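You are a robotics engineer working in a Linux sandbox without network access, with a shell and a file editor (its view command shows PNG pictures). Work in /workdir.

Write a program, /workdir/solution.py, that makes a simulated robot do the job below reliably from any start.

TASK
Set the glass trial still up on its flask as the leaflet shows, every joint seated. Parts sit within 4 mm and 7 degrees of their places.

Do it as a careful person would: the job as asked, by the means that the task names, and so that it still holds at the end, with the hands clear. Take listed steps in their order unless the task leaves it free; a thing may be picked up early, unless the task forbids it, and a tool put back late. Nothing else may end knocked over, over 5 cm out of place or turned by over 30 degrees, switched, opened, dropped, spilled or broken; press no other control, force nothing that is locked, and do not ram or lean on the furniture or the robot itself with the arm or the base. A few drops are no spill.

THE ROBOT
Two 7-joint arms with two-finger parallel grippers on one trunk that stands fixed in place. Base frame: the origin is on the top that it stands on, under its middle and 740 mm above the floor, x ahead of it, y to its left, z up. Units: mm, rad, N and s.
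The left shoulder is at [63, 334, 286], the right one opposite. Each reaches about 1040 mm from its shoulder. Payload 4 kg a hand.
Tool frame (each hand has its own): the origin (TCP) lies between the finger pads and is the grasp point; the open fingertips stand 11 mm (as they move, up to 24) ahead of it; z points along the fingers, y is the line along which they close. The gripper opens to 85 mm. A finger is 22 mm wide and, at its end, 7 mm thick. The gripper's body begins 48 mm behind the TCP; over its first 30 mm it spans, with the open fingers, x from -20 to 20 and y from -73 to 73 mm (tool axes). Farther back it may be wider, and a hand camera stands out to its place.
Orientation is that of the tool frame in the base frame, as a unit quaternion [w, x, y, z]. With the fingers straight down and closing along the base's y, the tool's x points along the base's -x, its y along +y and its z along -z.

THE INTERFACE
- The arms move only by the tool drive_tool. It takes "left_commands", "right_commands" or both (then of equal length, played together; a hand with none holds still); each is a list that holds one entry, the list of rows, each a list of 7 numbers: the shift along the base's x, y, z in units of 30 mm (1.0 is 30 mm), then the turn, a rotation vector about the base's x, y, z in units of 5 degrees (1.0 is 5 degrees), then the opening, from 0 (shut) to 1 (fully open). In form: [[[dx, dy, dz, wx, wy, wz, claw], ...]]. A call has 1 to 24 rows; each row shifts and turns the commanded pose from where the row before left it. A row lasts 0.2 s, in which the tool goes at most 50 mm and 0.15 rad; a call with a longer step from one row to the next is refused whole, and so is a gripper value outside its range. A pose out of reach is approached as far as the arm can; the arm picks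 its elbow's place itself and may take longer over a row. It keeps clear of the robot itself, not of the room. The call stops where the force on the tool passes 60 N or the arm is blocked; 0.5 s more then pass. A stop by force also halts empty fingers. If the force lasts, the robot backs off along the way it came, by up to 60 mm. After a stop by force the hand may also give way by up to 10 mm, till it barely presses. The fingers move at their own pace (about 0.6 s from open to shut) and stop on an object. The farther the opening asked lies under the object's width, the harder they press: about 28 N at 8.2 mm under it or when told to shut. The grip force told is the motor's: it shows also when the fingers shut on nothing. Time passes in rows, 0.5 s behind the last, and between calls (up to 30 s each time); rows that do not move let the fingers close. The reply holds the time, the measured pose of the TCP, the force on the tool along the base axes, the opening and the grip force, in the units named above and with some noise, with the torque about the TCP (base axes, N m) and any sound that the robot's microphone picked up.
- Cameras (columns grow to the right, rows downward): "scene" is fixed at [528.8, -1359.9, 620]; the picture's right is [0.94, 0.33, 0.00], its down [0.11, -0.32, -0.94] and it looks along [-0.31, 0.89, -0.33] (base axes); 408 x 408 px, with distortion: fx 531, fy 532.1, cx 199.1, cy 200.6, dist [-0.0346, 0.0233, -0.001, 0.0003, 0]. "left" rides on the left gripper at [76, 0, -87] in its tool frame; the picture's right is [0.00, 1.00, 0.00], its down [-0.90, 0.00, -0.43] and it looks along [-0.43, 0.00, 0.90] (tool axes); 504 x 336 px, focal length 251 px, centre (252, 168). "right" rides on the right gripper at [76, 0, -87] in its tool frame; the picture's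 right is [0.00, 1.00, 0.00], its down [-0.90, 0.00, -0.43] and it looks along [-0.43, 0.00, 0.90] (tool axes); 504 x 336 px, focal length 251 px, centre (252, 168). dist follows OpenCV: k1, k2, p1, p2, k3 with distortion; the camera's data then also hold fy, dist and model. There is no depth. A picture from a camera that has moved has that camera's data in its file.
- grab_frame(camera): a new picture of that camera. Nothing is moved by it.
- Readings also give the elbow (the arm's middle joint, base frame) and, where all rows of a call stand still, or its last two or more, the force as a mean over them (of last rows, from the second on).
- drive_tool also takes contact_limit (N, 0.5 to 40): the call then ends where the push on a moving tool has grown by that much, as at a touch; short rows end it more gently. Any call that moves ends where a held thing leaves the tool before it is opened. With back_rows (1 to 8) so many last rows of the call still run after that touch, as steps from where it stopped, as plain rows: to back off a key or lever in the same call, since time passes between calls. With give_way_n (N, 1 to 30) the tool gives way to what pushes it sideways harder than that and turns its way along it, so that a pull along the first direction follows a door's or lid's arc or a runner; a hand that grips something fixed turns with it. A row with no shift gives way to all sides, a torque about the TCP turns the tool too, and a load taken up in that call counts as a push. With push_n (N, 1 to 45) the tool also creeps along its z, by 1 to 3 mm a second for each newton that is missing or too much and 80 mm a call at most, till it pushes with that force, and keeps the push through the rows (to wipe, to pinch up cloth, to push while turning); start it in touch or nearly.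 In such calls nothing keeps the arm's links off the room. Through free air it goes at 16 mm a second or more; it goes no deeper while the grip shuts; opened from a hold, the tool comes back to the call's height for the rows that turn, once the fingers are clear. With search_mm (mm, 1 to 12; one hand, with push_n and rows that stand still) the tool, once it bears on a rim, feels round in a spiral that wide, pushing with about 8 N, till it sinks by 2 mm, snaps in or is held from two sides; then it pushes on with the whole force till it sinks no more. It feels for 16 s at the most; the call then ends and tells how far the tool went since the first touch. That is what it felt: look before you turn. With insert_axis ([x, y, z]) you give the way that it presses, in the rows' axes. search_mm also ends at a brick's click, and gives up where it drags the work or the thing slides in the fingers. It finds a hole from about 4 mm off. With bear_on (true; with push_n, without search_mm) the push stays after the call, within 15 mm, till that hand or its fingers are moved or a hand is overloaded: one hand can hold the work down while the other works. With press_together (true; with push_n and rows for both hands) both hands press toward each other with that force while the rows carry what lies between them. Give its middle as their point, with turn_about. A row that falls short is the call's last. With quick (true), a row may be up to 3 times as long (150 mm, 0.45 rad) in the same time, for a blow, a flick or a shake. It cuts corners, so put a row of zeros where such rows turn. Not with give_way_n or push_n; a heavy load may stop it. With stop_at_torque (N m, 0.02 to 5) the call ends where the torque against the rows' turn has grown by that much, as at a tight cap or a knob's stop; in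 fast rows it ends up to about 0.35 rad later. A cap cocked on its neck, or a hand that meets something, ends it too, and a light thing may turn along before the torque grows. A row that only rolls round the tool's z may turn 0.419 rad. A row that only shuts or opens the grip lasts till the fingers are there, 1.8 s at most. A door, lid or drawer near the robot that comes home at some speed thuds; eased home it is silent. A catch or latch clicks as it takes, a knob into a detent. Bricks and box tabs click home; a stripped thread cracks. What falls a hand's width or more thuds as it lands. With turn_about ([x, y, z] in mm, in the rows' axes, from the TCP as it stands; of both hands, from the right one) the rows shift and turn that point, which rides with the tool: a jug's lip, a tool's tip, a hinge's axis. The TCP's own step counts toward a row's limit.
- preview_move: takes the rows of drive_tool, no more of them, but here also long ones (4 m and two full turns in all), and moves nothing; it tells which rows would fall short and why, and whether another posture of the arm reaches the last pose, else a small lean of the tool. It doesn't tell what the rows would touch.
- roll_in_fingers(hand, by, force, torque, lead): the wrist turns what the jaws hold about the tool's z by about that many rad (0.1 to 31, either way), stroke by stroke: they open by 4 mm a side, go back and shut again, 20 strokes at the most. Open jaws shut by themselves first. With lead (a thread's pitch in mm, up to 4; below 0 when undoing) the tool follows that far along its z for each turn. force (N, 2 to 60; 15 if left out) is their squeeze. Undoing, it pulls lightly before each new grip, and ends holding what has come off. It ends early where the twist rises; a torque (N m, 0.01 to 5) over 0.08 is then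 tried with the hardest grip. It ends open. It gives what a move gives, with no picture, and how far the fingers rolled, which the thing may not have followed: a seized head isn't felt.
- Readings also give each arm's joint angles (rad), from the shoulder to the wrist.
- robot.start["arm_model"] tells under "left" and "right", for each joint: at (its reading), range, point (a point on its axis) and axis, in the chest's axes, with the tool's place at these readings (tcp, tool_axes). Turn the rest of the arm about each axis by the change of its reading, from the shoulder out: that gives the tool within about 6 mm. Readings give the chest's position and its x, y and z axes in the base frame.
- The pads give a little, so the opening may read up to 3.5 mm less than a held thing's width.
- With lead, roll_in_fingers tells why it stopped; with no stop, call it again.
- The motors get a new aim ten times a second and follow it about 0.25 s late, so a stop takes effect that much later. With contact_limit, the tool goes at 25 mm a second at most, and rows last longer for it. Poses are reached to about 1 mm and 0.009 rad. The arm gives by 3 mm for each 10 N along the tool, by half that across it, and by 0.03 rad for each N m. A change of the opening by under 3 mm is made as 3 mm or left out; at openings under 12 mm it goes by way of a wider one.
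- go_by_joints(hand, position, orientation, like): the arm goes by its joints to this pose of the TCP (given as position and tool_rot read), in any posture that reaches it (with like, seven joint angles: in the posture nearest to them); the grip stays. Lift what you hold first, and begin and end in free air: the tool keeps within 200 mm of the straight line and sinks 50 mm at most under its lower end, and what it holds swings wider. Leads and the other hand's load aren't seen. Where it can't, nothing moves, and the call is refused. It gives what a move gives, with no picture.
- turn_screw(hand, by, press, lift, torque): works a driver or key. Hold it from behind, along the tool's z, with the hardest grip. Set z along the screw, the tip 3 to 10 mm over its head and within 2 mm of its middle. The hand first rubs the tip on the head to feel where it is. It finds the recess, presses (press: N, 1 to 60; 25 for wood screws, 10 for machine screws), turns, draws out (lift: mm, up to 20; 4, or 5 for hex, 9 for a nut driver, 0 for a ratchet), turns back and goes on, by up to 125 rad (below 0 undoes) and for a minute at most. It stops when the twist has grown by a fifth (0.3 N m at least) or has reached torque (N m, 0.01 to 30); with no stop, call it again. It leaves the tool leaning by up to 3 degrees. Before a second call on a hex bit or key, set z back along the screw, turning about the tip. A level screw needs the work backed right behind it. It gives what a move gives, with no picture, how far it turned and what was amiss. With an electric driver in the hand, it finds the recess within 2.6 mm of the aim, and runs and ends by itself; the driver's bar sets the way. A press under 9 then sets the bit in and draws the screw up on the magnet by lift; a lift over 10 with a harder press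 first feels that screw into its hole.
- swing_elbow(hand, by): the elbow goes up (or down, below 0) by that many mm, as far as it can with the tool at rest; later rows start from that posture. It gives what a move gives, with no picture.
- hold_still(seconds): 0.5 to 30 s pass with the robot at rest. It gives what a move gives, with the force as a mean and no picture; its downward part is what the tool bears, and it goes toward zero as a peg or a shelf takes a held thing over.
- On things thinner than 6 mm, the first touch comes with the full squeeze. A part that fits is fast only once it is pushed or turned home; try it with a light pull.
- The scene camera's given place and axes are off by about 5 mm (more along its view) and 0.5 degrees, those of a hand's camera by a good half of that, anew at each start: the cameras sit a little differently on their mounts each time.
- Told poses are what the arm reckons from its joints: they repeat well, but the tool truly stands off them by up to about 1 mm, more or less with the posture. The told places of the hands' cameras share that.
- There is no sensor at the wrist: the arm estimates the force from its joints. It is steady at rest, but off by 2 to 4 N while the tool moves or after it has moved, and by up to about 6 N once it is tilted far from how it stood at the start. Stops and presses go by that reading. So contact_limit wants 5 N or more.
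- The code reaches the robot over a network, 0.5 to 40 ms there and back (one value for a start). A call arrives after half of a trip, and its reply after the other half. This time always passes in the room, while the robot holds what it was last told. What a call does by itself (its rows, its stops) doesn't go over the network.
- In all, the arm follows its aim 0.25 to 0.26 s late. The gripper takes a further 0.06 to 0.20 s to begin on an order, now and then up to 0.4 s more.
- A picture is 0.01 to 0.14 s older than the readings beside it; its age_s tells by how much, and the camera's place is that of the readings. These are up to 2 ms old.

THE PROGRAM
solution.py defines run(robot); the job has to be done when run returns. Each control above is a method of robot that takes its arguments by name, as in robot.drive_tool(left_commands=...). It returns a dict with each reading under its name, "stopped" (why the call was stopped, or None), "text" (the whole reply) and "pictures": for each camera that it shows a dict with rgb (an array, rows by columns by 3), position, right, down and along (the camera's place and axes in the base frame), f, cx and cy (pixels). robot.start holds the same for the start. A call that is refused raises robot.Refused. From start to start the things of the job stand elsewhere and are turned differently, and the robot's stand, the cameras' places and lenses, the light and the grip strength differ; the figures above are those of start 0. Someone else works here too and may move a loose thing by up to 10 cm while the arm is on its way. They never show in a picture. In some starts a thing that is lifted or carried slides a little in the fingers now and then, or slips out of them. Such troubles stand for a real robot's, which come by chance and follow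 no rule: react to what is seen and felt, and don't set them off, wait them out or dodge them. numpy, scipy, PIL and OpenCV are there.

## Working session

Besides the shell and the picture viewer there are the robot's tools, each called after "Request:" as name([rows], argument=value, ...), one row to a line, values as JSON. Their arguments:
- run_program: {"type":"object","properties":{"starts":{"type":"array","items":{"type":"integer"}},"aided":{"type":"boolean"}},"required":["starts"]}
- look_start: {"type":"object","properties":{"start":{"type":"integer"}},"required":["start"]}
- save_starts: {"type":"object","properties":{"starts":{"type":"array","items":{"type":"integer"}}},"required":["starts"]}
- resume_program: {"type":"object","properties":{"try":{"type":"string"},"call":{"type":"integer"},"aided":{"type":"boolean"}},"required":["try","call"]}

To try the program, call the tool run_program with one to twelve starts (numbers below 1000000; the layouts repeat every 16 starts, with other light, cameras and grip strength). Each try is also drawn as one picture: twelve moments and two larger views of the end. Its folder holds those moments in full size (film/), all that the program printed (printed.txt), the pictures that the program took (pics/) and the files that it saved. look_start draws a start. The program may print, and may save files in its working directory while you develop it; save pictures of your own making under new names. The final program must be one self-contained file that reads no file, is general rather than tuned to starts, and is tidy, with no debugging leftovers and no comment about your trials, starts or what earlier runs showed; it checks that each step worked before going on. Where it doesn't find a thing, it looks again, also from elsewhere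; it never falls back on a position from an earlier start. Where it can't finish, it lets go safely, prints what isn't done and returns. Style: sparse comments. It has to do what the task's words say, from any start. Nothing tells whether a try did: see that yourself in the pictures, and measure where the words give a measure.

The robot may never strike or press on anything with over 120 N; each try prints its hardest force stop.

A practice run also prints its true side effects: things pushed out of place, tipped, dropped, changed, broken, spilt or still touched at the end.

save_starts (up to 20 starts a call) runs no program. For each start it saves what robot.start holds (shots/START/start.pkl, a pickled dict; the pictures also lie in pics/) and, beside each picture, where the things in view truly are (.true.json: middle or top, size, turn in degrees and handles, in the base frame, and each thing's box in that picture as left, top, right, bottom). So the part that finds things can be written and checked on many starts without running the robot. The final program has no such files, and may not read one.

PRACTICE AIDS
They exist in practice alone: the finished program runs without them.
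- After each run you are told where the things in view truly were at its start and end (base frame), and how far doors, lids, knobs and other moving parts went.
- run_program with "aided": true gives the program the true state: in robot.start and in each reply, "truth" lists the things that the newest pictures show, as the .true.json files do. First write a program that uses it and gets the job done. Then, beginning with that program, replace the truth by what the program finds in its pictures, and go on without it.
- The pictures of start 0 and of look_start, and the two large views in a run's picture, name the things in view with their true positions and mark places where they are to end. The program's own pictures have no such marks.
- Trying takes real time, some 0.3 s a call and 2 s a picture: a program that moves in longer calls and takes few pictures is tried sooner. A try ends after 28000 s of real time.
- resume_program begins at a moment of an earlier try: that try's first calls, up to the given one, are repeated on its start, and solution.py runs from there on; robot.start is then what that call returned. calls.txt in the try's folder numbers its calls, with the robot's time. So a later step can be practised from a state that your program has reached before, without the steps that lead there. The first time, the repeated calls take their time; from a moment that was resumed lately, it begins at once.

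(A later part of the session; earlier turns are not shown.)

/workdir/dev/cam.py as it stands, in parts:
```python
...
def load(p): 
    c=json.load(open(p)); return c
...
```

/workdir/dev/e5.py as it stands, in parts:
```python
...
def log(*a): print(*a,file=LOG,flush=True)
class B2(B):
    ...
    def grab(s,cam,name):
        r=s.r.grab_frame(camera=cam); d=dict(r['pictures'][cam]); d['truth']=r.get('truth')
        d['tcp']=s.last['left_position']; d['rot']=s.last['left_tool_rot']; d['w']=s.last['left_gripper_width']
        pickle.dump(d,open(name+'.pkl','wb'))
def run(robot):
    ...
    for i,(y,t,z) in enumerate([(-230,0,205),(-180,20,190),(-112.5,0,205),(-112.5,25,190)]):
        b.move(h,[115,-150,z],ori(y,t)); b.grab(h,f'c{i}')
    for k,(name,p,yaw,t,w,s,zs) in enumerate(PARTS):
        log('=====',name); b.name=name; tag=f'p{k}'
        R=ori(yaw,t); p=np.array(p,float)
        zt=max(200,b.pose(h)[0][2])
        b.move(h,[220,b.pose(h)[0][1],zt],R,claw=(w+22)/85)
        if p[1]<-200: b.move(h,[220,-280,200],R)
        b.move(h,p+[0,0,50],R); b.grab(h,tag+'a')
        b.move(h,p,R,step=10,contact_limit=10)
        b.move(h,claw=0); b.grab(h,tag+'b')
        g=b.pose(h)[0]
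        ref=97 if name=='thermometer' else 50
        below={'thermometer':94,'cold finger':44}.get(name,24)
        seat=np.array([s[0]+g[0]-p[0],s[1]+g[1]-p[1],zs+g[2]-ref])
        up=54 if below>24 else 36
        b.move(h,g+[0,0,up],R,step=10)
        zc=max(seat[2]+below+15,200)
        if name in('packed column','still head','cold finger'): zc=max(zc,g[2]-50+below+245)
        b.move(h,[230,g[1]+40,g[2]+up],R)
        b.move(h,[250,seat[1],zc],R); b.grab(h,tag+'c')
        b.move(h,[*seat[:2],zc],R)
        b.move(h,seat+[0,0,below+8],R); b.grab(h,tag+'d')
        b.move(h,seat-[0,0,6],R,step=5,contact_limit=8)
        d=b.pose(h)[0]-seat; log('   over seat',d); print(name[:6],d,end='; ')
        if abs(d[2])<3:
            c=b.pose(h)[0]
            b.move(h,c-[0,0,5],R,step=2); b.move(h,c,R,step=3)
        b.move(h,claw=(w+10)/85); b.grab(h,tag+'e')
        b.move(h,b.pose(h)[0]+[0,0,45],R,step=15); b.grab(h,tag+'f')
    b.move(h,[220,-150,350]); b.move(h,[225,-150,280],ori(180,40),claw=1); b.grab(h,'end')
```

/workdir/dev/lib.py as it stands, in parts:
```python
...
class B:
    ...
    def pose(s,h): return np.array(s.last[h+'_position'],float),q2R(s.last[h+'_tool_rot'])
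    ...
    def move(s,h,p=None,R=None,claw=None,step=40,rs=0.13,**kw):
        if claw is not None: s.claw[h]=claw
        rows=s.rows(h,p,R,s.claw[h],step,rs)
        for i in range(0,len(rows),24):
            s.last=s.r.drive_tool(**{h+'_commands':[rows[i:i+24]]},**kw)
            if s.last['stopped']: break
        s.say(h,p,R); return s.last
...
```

```bash
cd /workdir; cat dev/kin.py dev/cam.py dev/pm.py dev/mont.py; cat runs/007_start6/log.txt | head -80
```

```text
import numpy as np,pickle
from scipy.spatial.transform import Rotation as Rot
S=pickle.load(open('/workdir/shots/0/start.pkl','rb'))
class Arm:
    def __init__(s,h):
        m=S['arm_model'][h]; s.at=np.array(m['at']); s.rng=np.array(m['range']); c=np.array([0,0,285.9])
        s.pt=np.array(m['point'])+c; s.ax=np.array(m['axis']); s.ax/=np.linalg.norm(s.ax,axis=1)[:,None]
        s.tcp=np.array(m['tcp'])+c; s.R=Rot.from_matrix(np.array(m['tool_axes']).T).as_matrix()
    def fk(s,q):
        R=np.eye(3);t=np.zeros(3);P=[];A=[]
        for i in range(7):
            P.append(R@s.pt[i]+t);A.append(R@s.ax[i])
            Ri=Rot.from_rotvec(A[-1]*(q[i]-s.at[i])).as_matrix()
            t=Ri@(t-P[-1])+P[-1];R=Ri@R
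        return R@s.tcp+t,R@s.R,np.array(P),np.array(A)
    def ik(s,p,R,q0,it=150):
        q=np.array(q0,float)
        for k in range(it):
            pp,RR,P,A=s.fk(q)
            e=np.r_[(p-pp)/300,Rot.from_matrix(R@RR.T).as_rotvec()]
            if np.linalg.norm(e)<1e-4: break
            J=np.vstack([np.cross(A,pp-P).T/300,A.T])
            fr=np.ones(7,bool)
            for _ in range(3):
                Jf=J*fr; dq=Jf.T@np.linalg.solve(Jf@Jf.T+1e-3*np.eye(6),e)
                bad=((q>=s.rng[:,1]-0.021)&(dq>0))|((q<=s.rng[:,0]+0.021)&(dq<0))
                if not (bad&fr).any(): break
                fr&=~bad
            dq*=min(1,0.3/max(1e-9,abs(dq).max()))
            q=np.clip(q+dq,s.rng[:,0]+0.02,s.rng[:,1]-0.02)
        return q,np.linalg.norm(e)
    def sols(s,p,R,n=30,seed=0):
        rg=np.random.default_rng(seed);o=[]
        for i in range(n):
            q,e=s.ik(p,R,rg.uniform(s.rng[:,0],s.rng[:,1])*0.8,60)
            if e<1e-3: o.append(q)
        return o
import numpy as np, json, cv2, pickle
def load(p): 
    c=json.load(open(p)); return c
def Rm(c): return np.array([c['right'],c['down'],c['along']],float)
def ray(c,u,v):
    K=np.array([[c['f'],0,c['cx']],[0,c.get('fy',c['f']),c['cy']],[0,0,1.]])
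    x,y=cv2.undistortPoints(np.array([[[u,v]]],float),K,np.array(c.get('dist',[0]*5),float))[0,0]
    d=Rm(c).T@np.array([x,y,1]); return np.array(c['position'],float),d/np.linalg.norm(d)
def proj(c,P):
    P=np.atleast_2d(P).astype(float)
    q=(P-np.array(c['position']))@Rm(c).T
    K=np.array([[c['f'],0,c['cx']],[0,c.get('fy',c['f']),c['cy']],[0,0,1.]])
    return cv2.projectPoints(q,np.zeros(3),np.zeros(3),K,np.array(c.get('dist',[0]*5),float))[0][:,0]
def onz(c,u,v,z):
    o,d=ray(c,u,v); return o+d*(z-o[2])/d[2]
def tri(rs):
    A=np.zeros((3,3));b=np.zeros(3)
    for o,d in rs:
        M=np.eye(3)-np.outer(d,d);A+=M;b+=M@o
    p=np.linalg.solve(A,b)
    return p,[round(float(np.linalg.norm(np.cross(p-o,d))),1) for o,d in rs]
import sys,cv2,numpy as np,pickle
out=sys.argv[1]; cols=int(sys.argv[2]); sc=float(sys.argv[3]); crop=sys.argv[4]
ims=[np.ascontiguousarray(pickle.load(open(f,'rb'))['rgb'][::-1,::-1,::-1]) for f in sys.argv[5:]]
if crop!='-':
    a,b,c,d=map(int,crop.split(',')); ims=[i[b:d,a:c] for i in ims]
ims=[cv2.resize(i,None,fx=sc,fy=sc,interpolation=cv2.INTER_CUBIC) for i in ims]
h=max(i.shape[0] for i in ims);w=max(i.shape[1] for i in ims)
W=np.zeros((h*((len(ims)+cols-1)//cols),w*cols,3),np.uint8)
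for k,i in enumerate(ims):
    cv2.putText(i,sys.argv[5+k].split('start')[-1][:-4],(3,14),0,.5,(0,255,255),1)
    W[h*(k//cols):h*(k//cols)+i.shape[0],w*(k%cols):w*(k%cols)+i.shape[1]]=i
cv2.imwrite('/workdir/pics/'+out+'.png',W)
import sys,cv2,numpy as np
out=sys.argv[1]; cols=int(sys.argv[2]); sc=float(sys.argv[3]); fl=sys.argv[4]=='1'
ims=[cv2.imread(f) for f in sys.argv[5:]]
ims=[cv2.resize(i[::-1,::-1] if fl else i,None,fx=sc,fy=sc,interpolation=cv2.INTER_CUBIC) for i in ims]
h=max(i.shape[0] for i in ims);w=max(i.shape[1] for i in ims)
W=np.zeros((h*((len(ims)+cols-1)//cols),w*cols,3),np.uint8)
for k,i in enumerate(ims):
    cv2.putText(i,sys.argv[5+k].split('/')[-1][:-4],(3,14),0,.5,(0,255,255),1)
    W[h*(k//cols):h*(k//cols)+i.shape[0],w*(k%cols):w*(k%cols)+i.shape[1]]=i
cv2.imwrite('/workdir/pics/'+out+'.png',W)
   5.2 [ -20.8 -630.5  346.4] e [-0.7 -0.   0.2] [0. 0. 0.] F [0.3, -0.8, -1.3] w 85.2 0.1
  15.6 [240.4  90.2 290.6] e [0.4 0.2 0.6] [0. 0. 0.] F [0.4, -3.4, -0.6] w 85.2 0.0
  17.2 [239.  -80.  289.7] e [-1.   0.  -0.3] [ 0.2 -0.2  0.3] F [0.0, -0.3, -0.4] w 85.2 0.0
  18.5 [ 234.7 -230.3  279.6] e [-0.3 -0.3 -0.4] [ 0.3 -0.2  0.3] F [-1.5, -1.4, -2.5] w 85.2 0.1
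  19.8 [ 234.6 -319.7  249.9] e [-0.4  0.3 -0.1] [ 0.3 -0.2  0.3] F [-0.4, -1.4, -2.2] w 85.2 0.1
{'stopped': None, 'text': 'left hand would fall short: row 1, 2, 3 (row 1: joint 4 at its end (1 is at the shoulder); short by 278.0 mm and 0.0 rad; no clear posture reaches the last pose from here)', 'left hand would fall short': 'row 1, 2, 3 (row 1: joint 4 at its end (1 is at the shoulder); short by 278.0 mm and 0.0 rad; no clear posture reaches the last pose from here)', 'pictures': {}}
  23.3 [ 115.  -151.1  204.4] e [ 0.  -1.1 -0.6] [-0.2 -0.2  0.5] F [-1.6, -2.0, -2.3] w 85.2 0.1
  26.1 [ 114.6 -149.8  188.9] e [-0.4  0.2 -1.1] [ 0.1 -0.1  0.5] F [-0.1, -1.8, -1.4] w 85.2 0.1
  28.6 [ 114.1 -149.6  204.5] e [-0.9  0.4 -0.5] [0.2 0.3 0.3] F [-1.1, -1.2, -2.3] w 85.2 0.1
  30.0 [ 115.1 -150.   189.2] e [ 0.1  0.  -0.8] [0.3 0.1 0.2] F [-2.0, -3.9, -2.0] w 85.2 0.0
===== thermometer adapter
  31.4 [ 219.8 -149.5  199.3] e [-0.2  0.5 -0.7] [0.  0.2 0.3] F [-1.9, -1.5, 0.0] w 45.2 0.1 rel [-54.8, 220.5, -147.3] y90.0 t0
  33.0 [164.5  71.6 133.1] e [-0.5  0.6 -0.9] [-0.  -0.2  0.3] F [0.3, -2.4, 0.1] w 45.2 0.1 rel [0.5, -0.6, -81.1] y90.0 t0
  35.6 [164.2  71.5  83. ] e [-0.8  0.5 -1. ] [ 0.2 -0.   0.2] F [-0.5, -2.3, -0.1] w 45.2 0.1 rel [0.8, -0.5, -31.0] y90.0 t0
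  37.2 [164.3  71.5  83.1]  F [-1.1, -2.2, 0.7] w 20.4 28.5 rel [0.7, -0.5, -31.1] y90.0 t1
  38.5 [163.6  72.5 118.6] e [-0.7  1.  -0.5] [ 0.2 -0.   0.3] F [0.6, -1.8, -1.7] w 20.4 28.8 rel [0.4, 0.5, -30.6] y90.0 t1
  39.4 [229.3 111.9 118.5] e [-0.7  0.4 -0.6] [0.1 0.1 0.2] F [-1.5, -3.4, -1.8] w 20.4 28.9 rel [-0.3, 0.1, -30.5] y90.0 t1
  41.6 [ 249.3 -189.2  206.7] e [-0.7  0.3 -1.4] [ 0.2 -0.   0.2] F [0.1, -3.4, -1.4] w 20.4 29.1 rel [-0.3, 0.2, -30.7] y90.0 t1
  42.9 [ 113.4 -188.4  207.6] e [-0.9  1.1 -0.5] [ 0.1 -0.2  0.3] F [1.3, -2.5, -1.3] w 20.4 28.2 rel [0.6, 0.4, -30.6] y90.0 t1
  43.6 [ 113.2 -189.3  200.2] e [-1.1  0.2 -0.9] [0.3 0.  0.2] F [-0.8, -1.6, -0.6] w 20.4 28.8 rel [0.8, 0.3, -31.2] y90.0 t1
  45.9 [ 114.  -189.3  168.8] e [-0.3  0.2  5.7] [0. 0. 0.] F [1.1, -4.0, -0.3] w 20.4 28.8 rel [0.0, 0.3, -30.8] y90.0 t1 stopped in row 8 (left hand): the force on the tool changed by as much as was asked; the c
   over seat [-0.3  0.2 -0.3]
  47.0 [ 114.  -189.3  168.7] e [0.  0.  4.9] [0.2 0.1 0.2] F [0.9, -1.3, 7.9] w 20.4 28.6 rel [0.0, 0.3, -30.7] y90.0 t1
  47.9 [ 113.9 -189.3  168.8] e [-0.1  0.   0. ] [ 0.2 -0.   0.2] F [1.2, -4.3, -0.4] w 20.4 29.0 rel [0.1, 0.3, -30.8] y90.0 t1
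  49.0 [ 113.6 -189.   168.5]  F [-0.3, -2.9, 0.1] w 32.5 0.1 rel [0.4, 0.0, -30.5] y90.0 t0
  50.1 [ 113.4 -188.5  214. ] e [-0.2  0.5  0.5] [ 0.1 -0.1  0.3] F [-1.7, -1.6, -2.1] w 32.5 0.0 rel [0.6, -0.5, -76.0] y90.0 t0
===== thermometer
  51.8 [ 219.9 -188.3  214.2] e [-0.1  0.2  0.2] [0.4 0.2 0.2] F [-1.9, -2.9, -0.6] w 28.4 0.1 rel [-54.9, -313.7, -133.2] y90.0 t1
  52.9 [ 219.6 -280.5  199.9] e [-0.4 -0.5 -0.1] [0.2 0.  0. ] F [-1.9, -1.7, -0.5] w 28.4 0.1 rel [-54.6, -221.5, -118.9] y90.0 t1
  54.7 [ 164.  -502.5  189.2] e [-1.   0.1  0.2] [ 0.3 -0.1  0. ] F [0.3, -2.3, 0.0] w 28.4 0.0 rel [1.0, 0.5, -108.2] y90.0 t1
  57.2 [ 164.8 -502.   139.2] e [-0.2  0.6  0.2] [0.2 0.2 0.1] F [-1.2, -2.3, 0.7] w 28.4 0.0 rel [0.2, 0.0, -58.2] y90.0 t1
  58.3 [ 165.  -502.1  139.1]  F [0.2, -2.9, 0.8] w 5.2 26.3 rel [0.0, 0.1, -58.1] y90.0 t1
  60.0 [ 164.3 -501.7  193.2] e [-0.7  0.4  0.1] [0.1 0.1 0. ] F [-0.5, -0.4, -1.8] w 5.2 25.5 rel [-0.3, 0.7, -58.2] y90.0 t1
  61.6 [ 230.5 -462.4  193.6] e [ 0.5 -0.3  0.5] [0.2 0.2 0.1] F [-3.5, -1.7, 0.7] w 5.2 26.3 rel [-0.5, 0.4, -58.6] y90.0 t1
  64.5 [ 249.5 -189.6  315.3] e [-0.5 -0.1  0.2] [0.2 0.2 0.1] F [-1.2, -1.1, 0.3] w 5.2 26.3 rel [-0.5, 0.6, -58.3] y90.0 t1
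  65.8 [ 114.4 -188.7  316. ] e [-0.6  0.8  0.9] [0.2 0.  0.2] F [-1.6, -1.8, -1.7] w 5.2 26.7 rel [-0.4, -0.3, -58.0] y90.0 t1
  66.5 [ 114.8 -189.9  308.9] e [-0.2 -0.4  0.8] [0.  0.2 0.1] F [-2.6, -1.8, -0.9] w 5.2 25.9 rel [0.2, 0.9, -57.9] y90.0 t1
  71.7 [ 114.3 -189.9  206.2] e [-0.7 -0.4  6.1] [0. 0. 0.] F [-1.1, -2.4, 3.0] w 5.2 26.0 rel [-0.3, -0.1, -58.2] y90.0 t1 stopped in row 22 (left hand): the force on the tool changed by as much as was asked; the 
   over seat [-0.7 -0.4  0.1]
  72.8 [ 114.7 -190.4  206.2] e [ 0.4 -0.5  5. ] [-0. -0. -0.] F [-2.1, -0.9, 12.3] w 5.2 26.0 rel [0.3, 0.4, -58.2] y90.0 t1
  73.7 [ 114.2 -189.5  206.2] e [-0.1  0.4  0. ] [ 0.1 -0.   0. ] F [-1.7, -2.4, 2.0] w 5.2 26.1 rel [-0.2, 0.5, -58.2] y90.0 t1
  74.8 [ 114.1 -189.5  206.1]  F [-2.0, -2.2, 1.7] w 16.8 0.1 rel [-0.1, 0.5, -58.1] y90.0 t0
  75.9 [ 114.2 -188.6  250.4] e [ 0.1  0.9 -0.7] [ 0.1 -0.   0. ] F [-1.2, -3.1, -0.4] w 16.8 0.1 rel [-0.2, -0.4, -102.4] y90.0 t0
===== feed funnel
  77.7 [ 219.5 -187.8  251.3] e [-0.5  0.8  0.9] [-0.3 -0.1 -0. ] F [-0.8, -1.8, -1.4] w 46.0 0.1 rel [-53.5, -249.2, -175.3] y90.0 t0
  79.6 [ 220.1 -279.   200.3] e [0.1 1.  0.3] [-0.2  0.1 -0.1] F [-0.7, -3.2, -1.5] w 46.0 0.1 rel [-54.1, -158.0, -124.3] y90.0 t0
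  81.1 [ 166.1 -435.9  173. ] e [1.1 1.1 1. ] [ 0.2 -0.1  0. ] F [1.8, -0.9, 0.7] w 46.0 0.1 rel [-0.1, -1.1, -97.0] y90.0 t0
  83.6 [ 164.9 -436.   122.7] e [-0.1  1.   0.7] [-0.1  0.1 -0.1] F [-0.7, -2.3, 0.1] w 46.0 0.0 rel [1.1, -1.0, -46.7] y90.0 t0
  84.7 [ 165.6 -436.4  124.5]  F [-1.6, -1.0, 1.4] w 24.4 29.1 rel [1.4, -0.6, -48.5] y90.0 t0
  86.0 [ 166.  -434.4  160.9] e [0.4 2.  0.4] [-0.1  0.1 -0.1] F [0.1, -1.8, -1.1] w 24.4 28.8 rel [1.0, -0.6, -48.9] y90.0 t0
  87.7 [ 229.4 -395.8  161. ] e [-0.6  0.6  0.5] [-0.2  0.1 -0.1] F [-0.7, -2.4, -0.3] w 24.4 28.9 rel [1.6, -0.2, -48.0] y90.0 t0
  89.8 [ 249.1 -108.2  249.5] e [-0.9  1.2  0. ] [-0.2 -0.1  0.1] F [0.3, -1.8, -0.2] w 24.4 28.8 rel [0.9, 0.2, -48.5] y90.0 t0
  91.2 [ 115.3 -108.6  249.4] e [-0.3  0.8 -0.1] [-0.2  0.1 -0.1] F [0.0, -1.9, -0.2] w 24.4 28.8 rel [1.7, -0.4, -48.4] y90.0 t0
  91.9 [ 115.3 -108.7  242.6] e [-0.3  0.7  0.1] [-0.1  0.1 -0.1] F [0.4, -1.4, -0.5] w 24.4 29.1 rel [0.7, -0.3, -48.6] y90.0 t0
  94.3 [ 115.3 -109.8  210.3] e [-0.3 -0.4  5.8] [0. 0. 0.] F [0.1, -1.7, 0.3] w 24.4 28.4 rel [0.7, -0.2, -48.3] y90.0 t0 stopped in row 8 (left hand): the force on the tool changed by as much as was asked; the c
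   over seat [-0.3 -0.4 -0.2]
  95.4 [ 115.4 -109.8  210.2] e [0.1 0.  4.9] [-0.3  0.2 -0.2] F [-2.1, -3.1, 10.1] w 24.4 28.8 rel [1.6, -0.2, -48.2] y90.0 t0
  96.3 [ 115.1 -109.8  210.3] e [-0.2  0.   0. ] [-0.2 -0.  -0. ] F [1.2, -4.8, 0.2] w 24.4 28.6 rel [0.9, -0.2, -48.3] y90.0 t0
  97.2 [ 115.6 -108.5  210.3]  F [-0.2, -1.5, -0.5] w 34.4 0.0 rel [0.4, -1.5, -48.3] y90.0 t0
  98.5 [ 115.9 -107.   254.6] e [ 0.3  1.5 -0.7] [ 0.4 -0.2 -0. ] F [-1.3, -1.3, -2.5] w 34.4 0.0 rel [0.1, -3.0, -92.6] y90.0 t0
===== stopper
  99.8 [ 219.7 -106.1  254.4] e [-0.3  0.9 -0.2] [-0.2 -0.1 -0.1] F [-0.1, -1.8, -1.3] w 43.2 0.0 rel [-54.7, -198.9, -205.4] y90.0 t0
 102.1 [ 220.6 -278.2  201. ] e [0.6 1.8 1. ] [ 0.1 -0.1 -0.1] F [1.0, -1.5, -0.9] w 43.2 0.0 rel [-55.6, -26.8, -152.0] y90.0 t0
 103.2 [ 166.1 -303.5  131.2] e [1.1 1.5 0.2] [ 0.1 -0.3 -0. ] F [-0.5, -2.5, 1.1] w 43.2 0.2 rel [-1.1, -1.5, -82.2] y90.0 t0
 105.7 [ 165.5 -303.2   80.8] e [ 0.5  1.8 -0.2] [ 0.2 -0.2 -0.1] F [0.8, -1.2, 0.4] w 43.2 0.0 rel [-0.5, -1.8, -31.8] y90.0 t0
 108.0 [ 165.5 -303.1   80.9]  F [0.9, -1.8, 0.5] w 20.8 28.4 rel [-1.5, -1.9, -31.9] y90.0 t1
 109.3 [ 165.9 -301.6  116.3] e [ 0.4  1.5 -0.6] [ 0.  -0.2 -0.1] F [0.8, -2.1, -2.5] w 20.8 28.5 rel [-0.9, -1.4, -32.3] y90.0 t1
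 110.2 [ 229.4 -261.7  116.8] e [-0.6  1.4 -0.1] [ 0.  -0.  -0.1] F [0.0, -1.7, -1.2] w 20.8 28.7 rel [-1.4, -2.3, -31.8] y90.0 t1
 112.1 [ 249.7 -106.   281.4] e [-0.3  2.1 -0.5] [ 0.1 -0.1 -0.1] F [0.7, -2.4, -0.2] w 20.8 28.9 rel [-0.7, -2.0, -32.4] y90.0 t1
 113.4 [ 115.5 -106.   281.4] e [ 0.   2.1 -0.5] [ 0.1 -0.3 -0.1] F [0.8, -1.4, -1.7] w 20.8 28.9 rel [-1.5, -2.0, -32.4] y90.0 t0
 114.1 [ 115.6 -107.1  274.2] e [ 0.1  1.  -0.7] [ 0.1 -0.1 -0.1] F [-0.1, -1.4, 0.3] w 20.8 28.5 rel [-1.6, -1.9, -32.2] y90.0 t1
 116.5 [ 115.7 -107.3  242.7] e [0.2 0.8 5.8] [0. 0. 0.] F [-0.9, -3.4, -1.0] w 20.8 28.7 rel [-0.7, -1.7, -31.7] y90.0 t0 stopped in row 8 (left hand): the force on the tool changed by as much as was asked; the c
   over seat [ 0.2  0.8 -0.2]
 117.6 [ 115.9 -107.7  242.6] e [ 0.2 -0.4  4.9] [ 0.  -0.   0.1] F [0.7, -2.1, 9.0] w 20.8 28.8 rel [-0.9, -2.3, -31.6] y90.0 t1
 118.5 [ 115.3 -107.1  242.9] e [-0.4  0.2  0.2] [0.3 0.2 0.1] F [0.7, -1.8, 1.3] w 20.8 28.5 rel [-1.3, -1.9, -31.9] y90.0 t1
 119.4 [ 115.4 -106.8  242.9]  F [-0.2, -3.0, -0.4] w 30.8 0.1 rel [-0.4, -2.2, -31.9] y90.0 t0
 120.7 [ 115.1 -106.   288.1] e [-0.3  0.8  0.2] [0.2 0.2 0.1] F [1.5, -1.7, -3.2] w 30.8 0.1 rel [-0.1, -3.0, -77.1] y90.0 t0
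===== packed column
 121.8 [ 220.3 -104.7  287.8] e [ 0.3  1.3 -0.3] [ 0.4  0.4 -0.1] F [0.9, -3.3, -2.4] w 45.6 0.0 rel [-55.3, 241.7, -221.8] y90.0 t0
 123.9 [164.6 138.8 156. ] e [-0.4  1.8  0. ] [0.2 0.3 0.1] F [-1.1, -2.6, -1.5] w 45.6 0.1 rel [0.4, -1.8, -90.0] y90.0 t0
```

```bash
cd /workdir; R=runs/007_start6; python3 dev/pm.py m1 3 1.2 - $R/s0.pkl $R/s1.pkl $R/s2.pkl $R/s3.pkl $R/c0.pkl $R/c1.pkl $R/c2.pkl $R/c3.pkl $R/end.pkl; ls start0/pics; python3 -c "
import pickle
d=pickle.load(open('$R/s0.pkl','rb'))
for k,v in d.items():
    if k=='rgb': print(k,v.shape,v.dtype)
    elif k=='truth':
        for t in v: print(t)
    else: print(k,v)
"
```

```text
000_left.json
000_left.png
000_right.json
000_right.png
000_scene.json
000_scene.png
position [316.7  90.  376.8]
right [-0.0057 -1.      0.0021]
down [-0.9018  0.0061  0.4321]
along [-4.322e-01  6.000e-04 -9.018e-01]
f 250.6
cx 252.0
cy 168.0
age_s 0.034
rgb (336, 504, 3) uint8
{'name': 'packed column', 'centre': [165.0, 137.0, 66.0], 'size': [27.0, 27.0, 80.0], 'yaw': 90.0, 'tilt': 0, 'foot_top_z': [26.0, 106.0]}
{'name': 'still head', 'centre': [171.0, -371.0, 68.0], 'size': [42.0, 52.0, 84.0], 'yaw': 90.0, 'tilt': 0, 'foot_top_z': [26.0, 110.0]}
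{'name': 'cold finger', 'centre': [165.0, 5.0, 51.0], 'size': [27.0, 27.0, 90.0], 'yaw': 90.0, 'tilt': 0, 'foot_top_z': [6.0, 96.0]}
{'name': 'thermometer adapter', 'centre': [165.0, 71.0, 52.0], 'size': [27.0, 27.0, 52.0], 'yaw': 90.0, 'tilt': 0, 'foot_top_z': [26.0, 78.0]}
{'name': 'thermometer', 'centre': [165.0, -502.0, 81.0], 'size': [13.0, 13.0, 156.0], 'yaw': 90.0, 'tilt': 1, 'foot_top_z': [3.0, 159.0]}
{'name': 'feed funnel', 'centre': [166.0, -437.0, 76.0], 'size': [30.0, 33.0, 100.0], 'yaw': 90.0, 'tilt': 0, 'foot_top_z': [26.0, 126.0]}
{'name': 'stopper', 'centre': [165.0, -305.0, 49.0], 'size': [27.0, 27.0, 45.0], 'yaw': 90.0, 'tilt': 0, 'foot_top_z': [26.0, 71.0]}
{'name': 'trial still leaflet', 'centre': [-112.0, -494.0, 133.0], 'size': [420.0, 193.0, 265.0], 'yaw': 86.0, 'tilt': 0, 'foot_top_z': [0.0, 265.0]}
tcp [240.4, 90.2, 290.6]
rot [0.001, 1.0, -0.003, -0.002]
w 85.2
```

View /workdir/pics/m1.png

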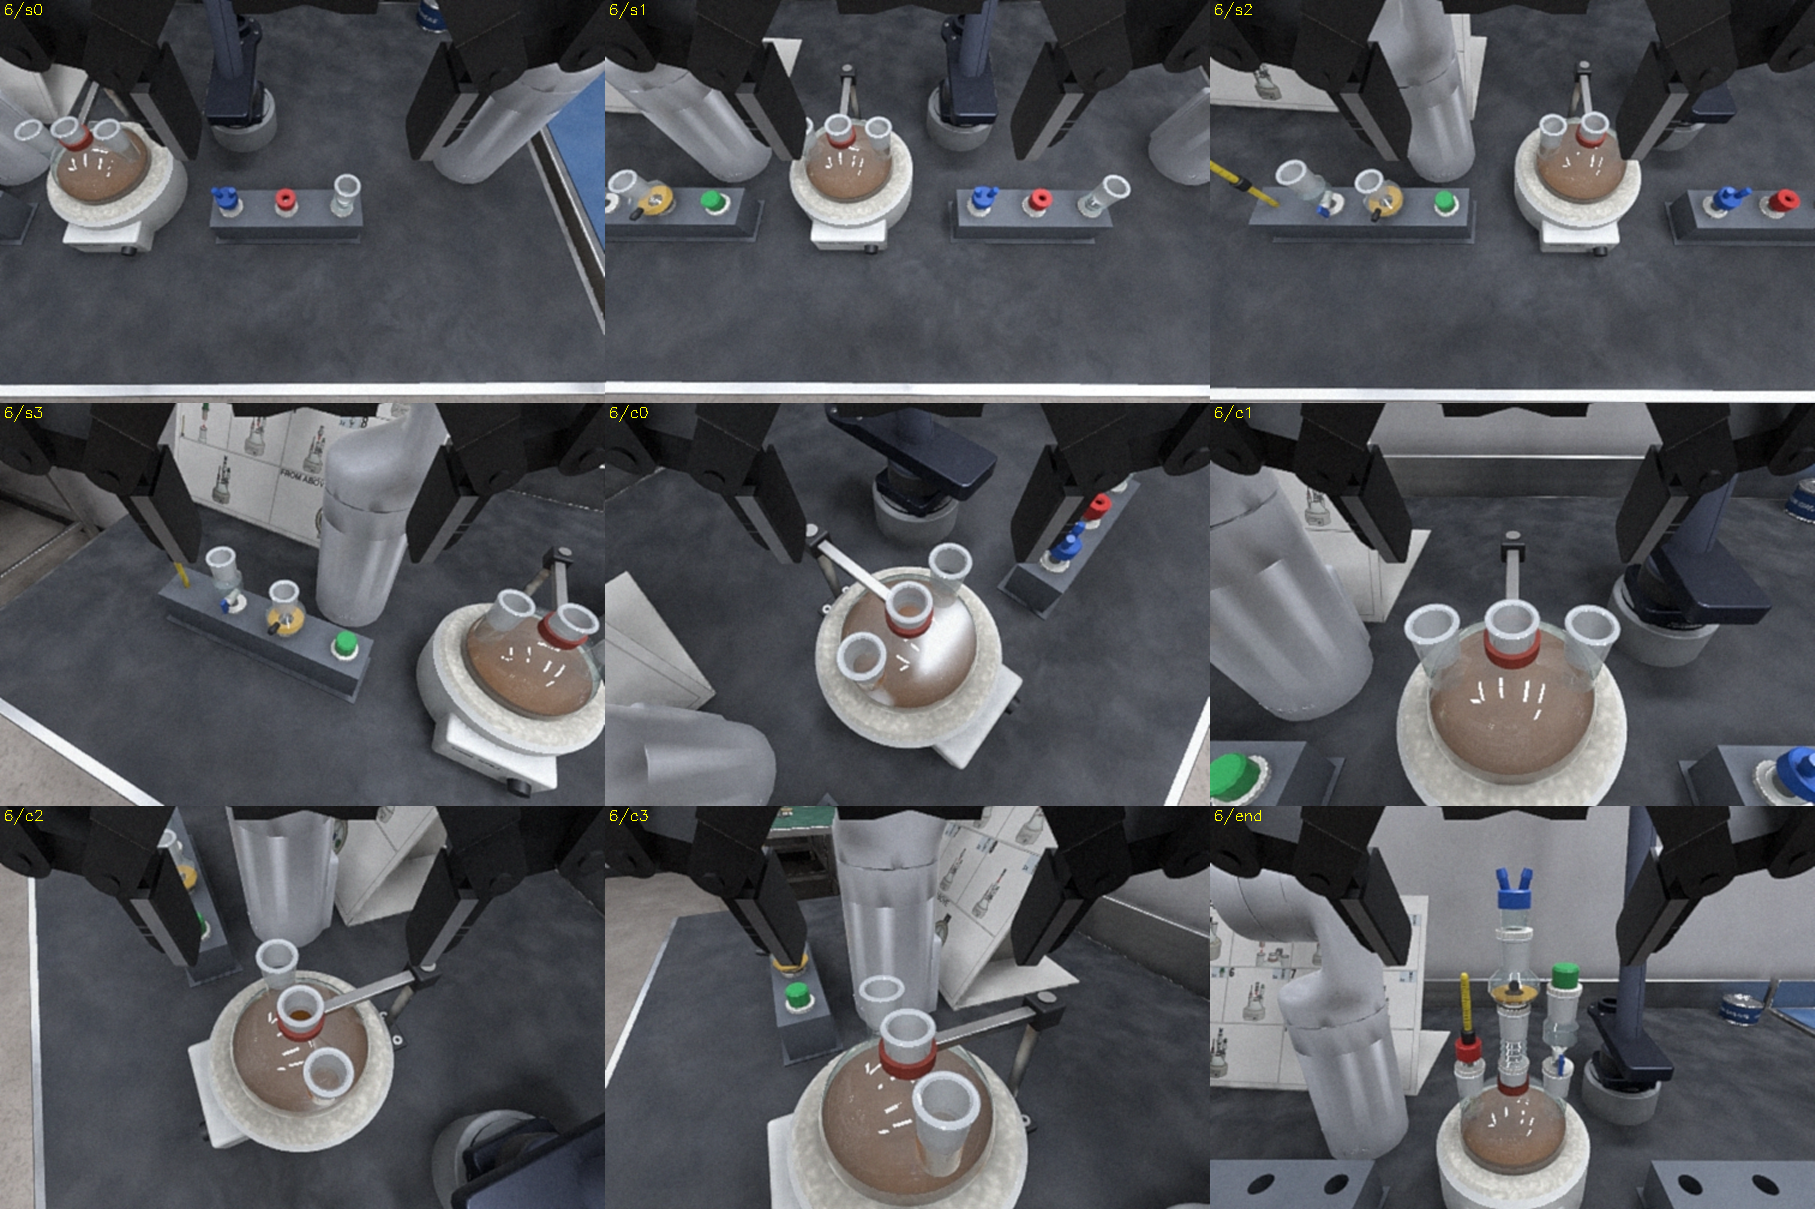

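View /workdir/start0/pics/000_scene.png

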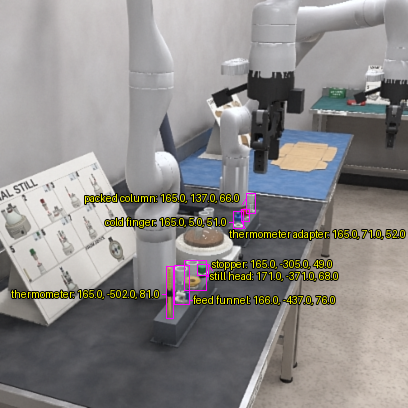

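```bash
cd /workdir; R=runs/007_start7; python3 dev/pm.py m1 7 1.2 142,0,362,260 $R/p{0..6}a.pkl $R/p{0..6}b.pkl $R/p{0..6}c.pkl;  python3 dev/pm.py m2 7 1.2 142,0,362,260 $R/p{0..6}d.pkl $R/p{0..6}e.pkl $R/p{0..6}f.pkl
```

```text
(no output)
```

View /workdir/pics/m1.png

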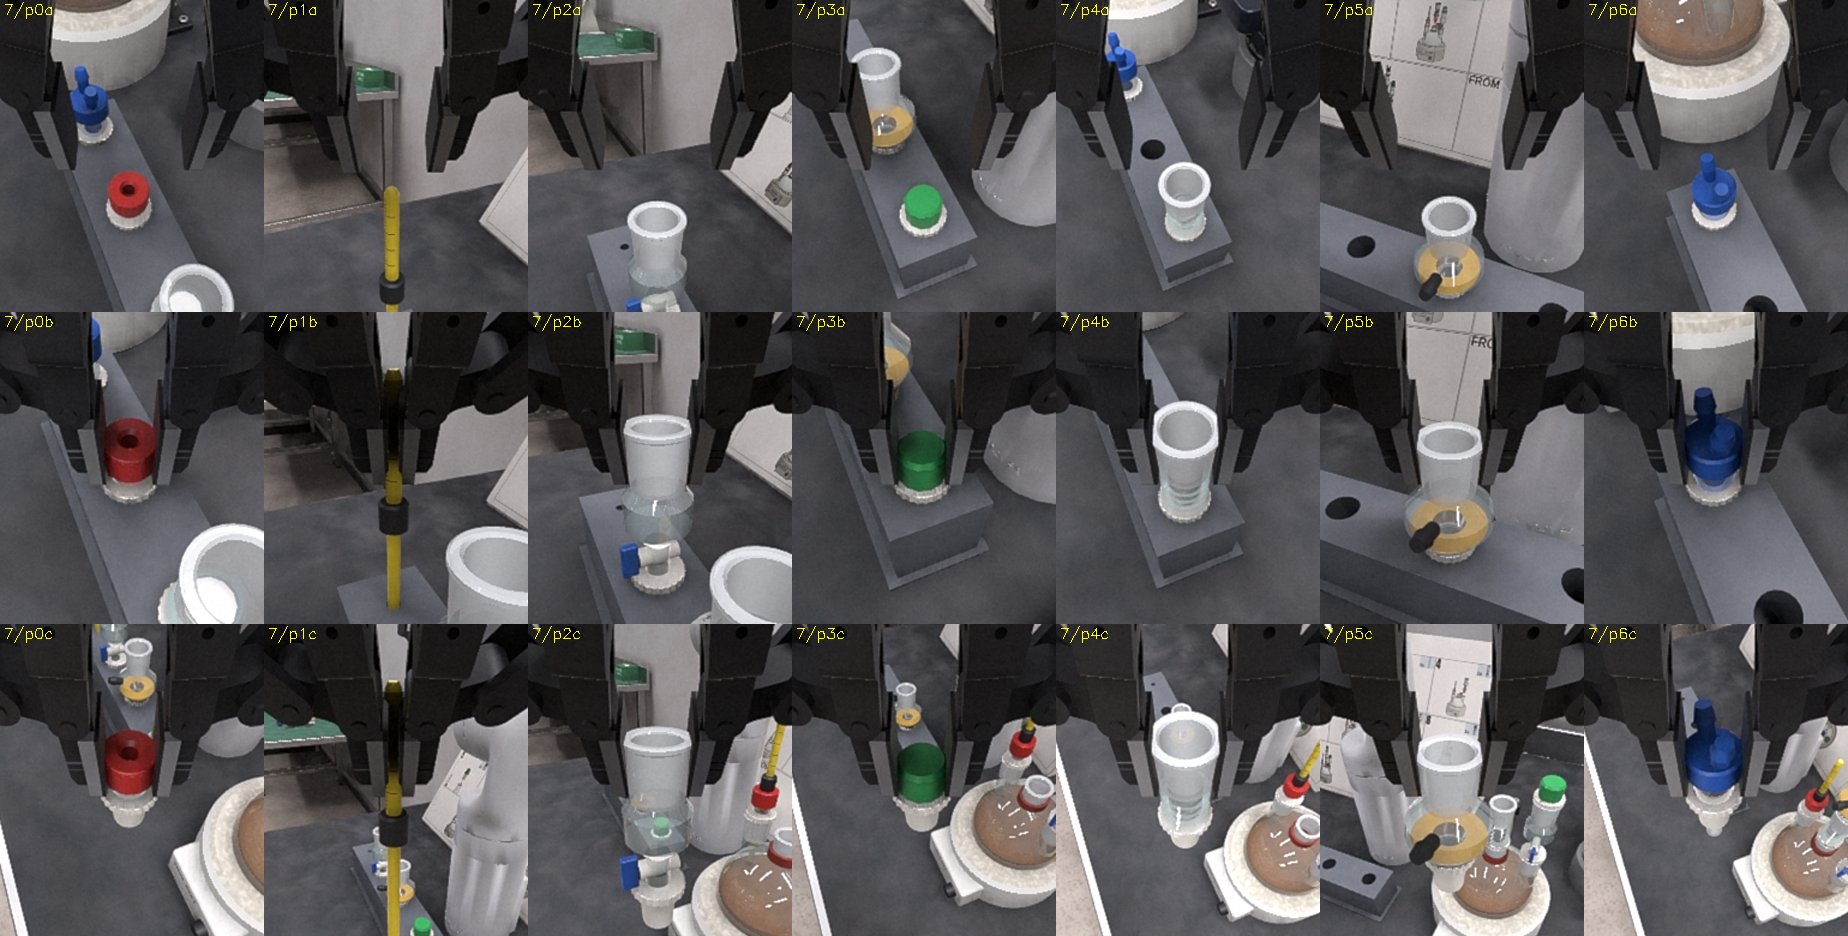

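View /workdir/pics/m2.png

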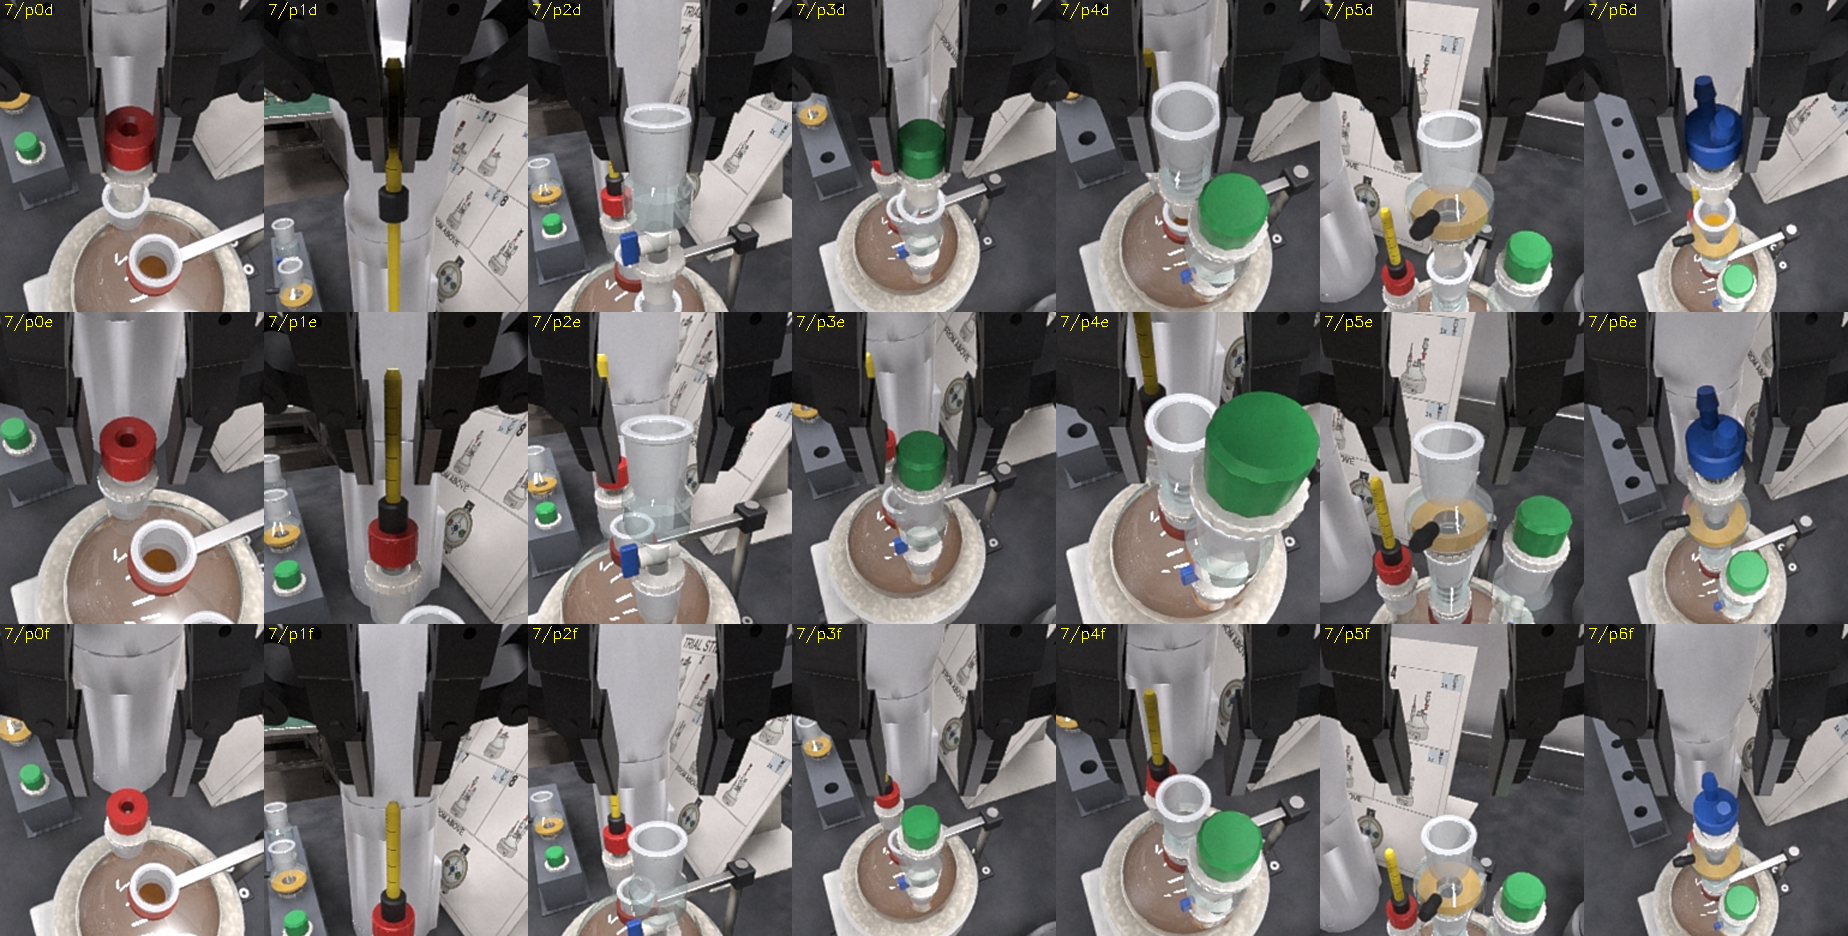

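```bash
cd /workdir; python3 - <<'E'
s=open('dev/e5.py').read()
s=s.replace("""        b.move(h,seat+[0,0,below+8],R); b.grab(h,tag+'d')
""","""        b.move(h,seat+[0,0,below+8],R)
        for off in [(2,0),(0,2),(-3,0),(0,-3),(2.8,2.8),(-3.5,3.5)]:
            o=np.array([*off,0.])
            b.move(h,seat+o+[0,0,below+8],R)
            b.move(h,seat+o-[0,0,3],R,step=5,contact_limit=8)
            log('## TRY',name,off,'over seat',b.pose(h)[0]-seat,b.last['left_force'])
            b.move(h,np.r_[b.pose(h)[0][:2],seat[2]+below+8],R,step=10)
        b.move(h,seat+[0,0,below+8],R)
""").replace("; b.grab(h,tag+'a')","").replace("; b.grab(h,tag+'b')","").replace("; b.grab(h,tag+'c')","").replace("; b.grab(h,tag+'e')","").replace("; b.grab(h,tag+'f')","").replace("print(name[:6],d,end='; ')","pass")
open('dev/e6.py','w').write(s)
E
cat dev/lib.py dev/e6.py > solution.py
```

```text
(no output)
```

Request:
run_program(starts=[6], aided=true)

```text
start 6: the program ran to its end; ended at 352 s after 248 calls; force stops 0; side effects: bs column on the floor; picture: runs/008_start6/film.png
truly, at the start (base frame, mm): packed column middle [165.0, 137.0, 66.0], turned 90.0 degrees; still head middle [171.0, -371.0, 68.0], turned 90.0 degrees; cold finger middle [165.0, 5.0, 51.0], turned 90.0 degrees; thermometer adapter middle [165.0, 71.0, 52.0], turned 90.0 degrees; thermometer middle [165.0, -502.0, 81.0], turned 90.0 degrees; feed funnel middle [166.0, -437.0, 76.0], turned 90.0 degrees; stopper middle [165.0, -305.0, 49.0], turned 90.0 degrees
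truly, at the end (base frame, mm): packed column middle [601.0, 109.0, -726.0], turned -42.0 degrees; still head middle [309.0, -60.0, 21.0], turned -158.0 degrees; cold finger middle [-33.0, -274.0, 13.0], turned -118.0 degrees; thermometer adapter middle [115.0, -191.0, 138.0], turned 90.0 degrees; thermometer middle [115.0, -191.0, 148.0], turned 79.0 degrees; feed funnel middle [116.0, -110.0, 162.0], turned 90.0 degrees; stopper middle [118.0, -153.0, 149.0], turned -166.0 degrees; trial still leaflet middle [-112.0, -494.0, 133.0], turned 86.0 degrees
```

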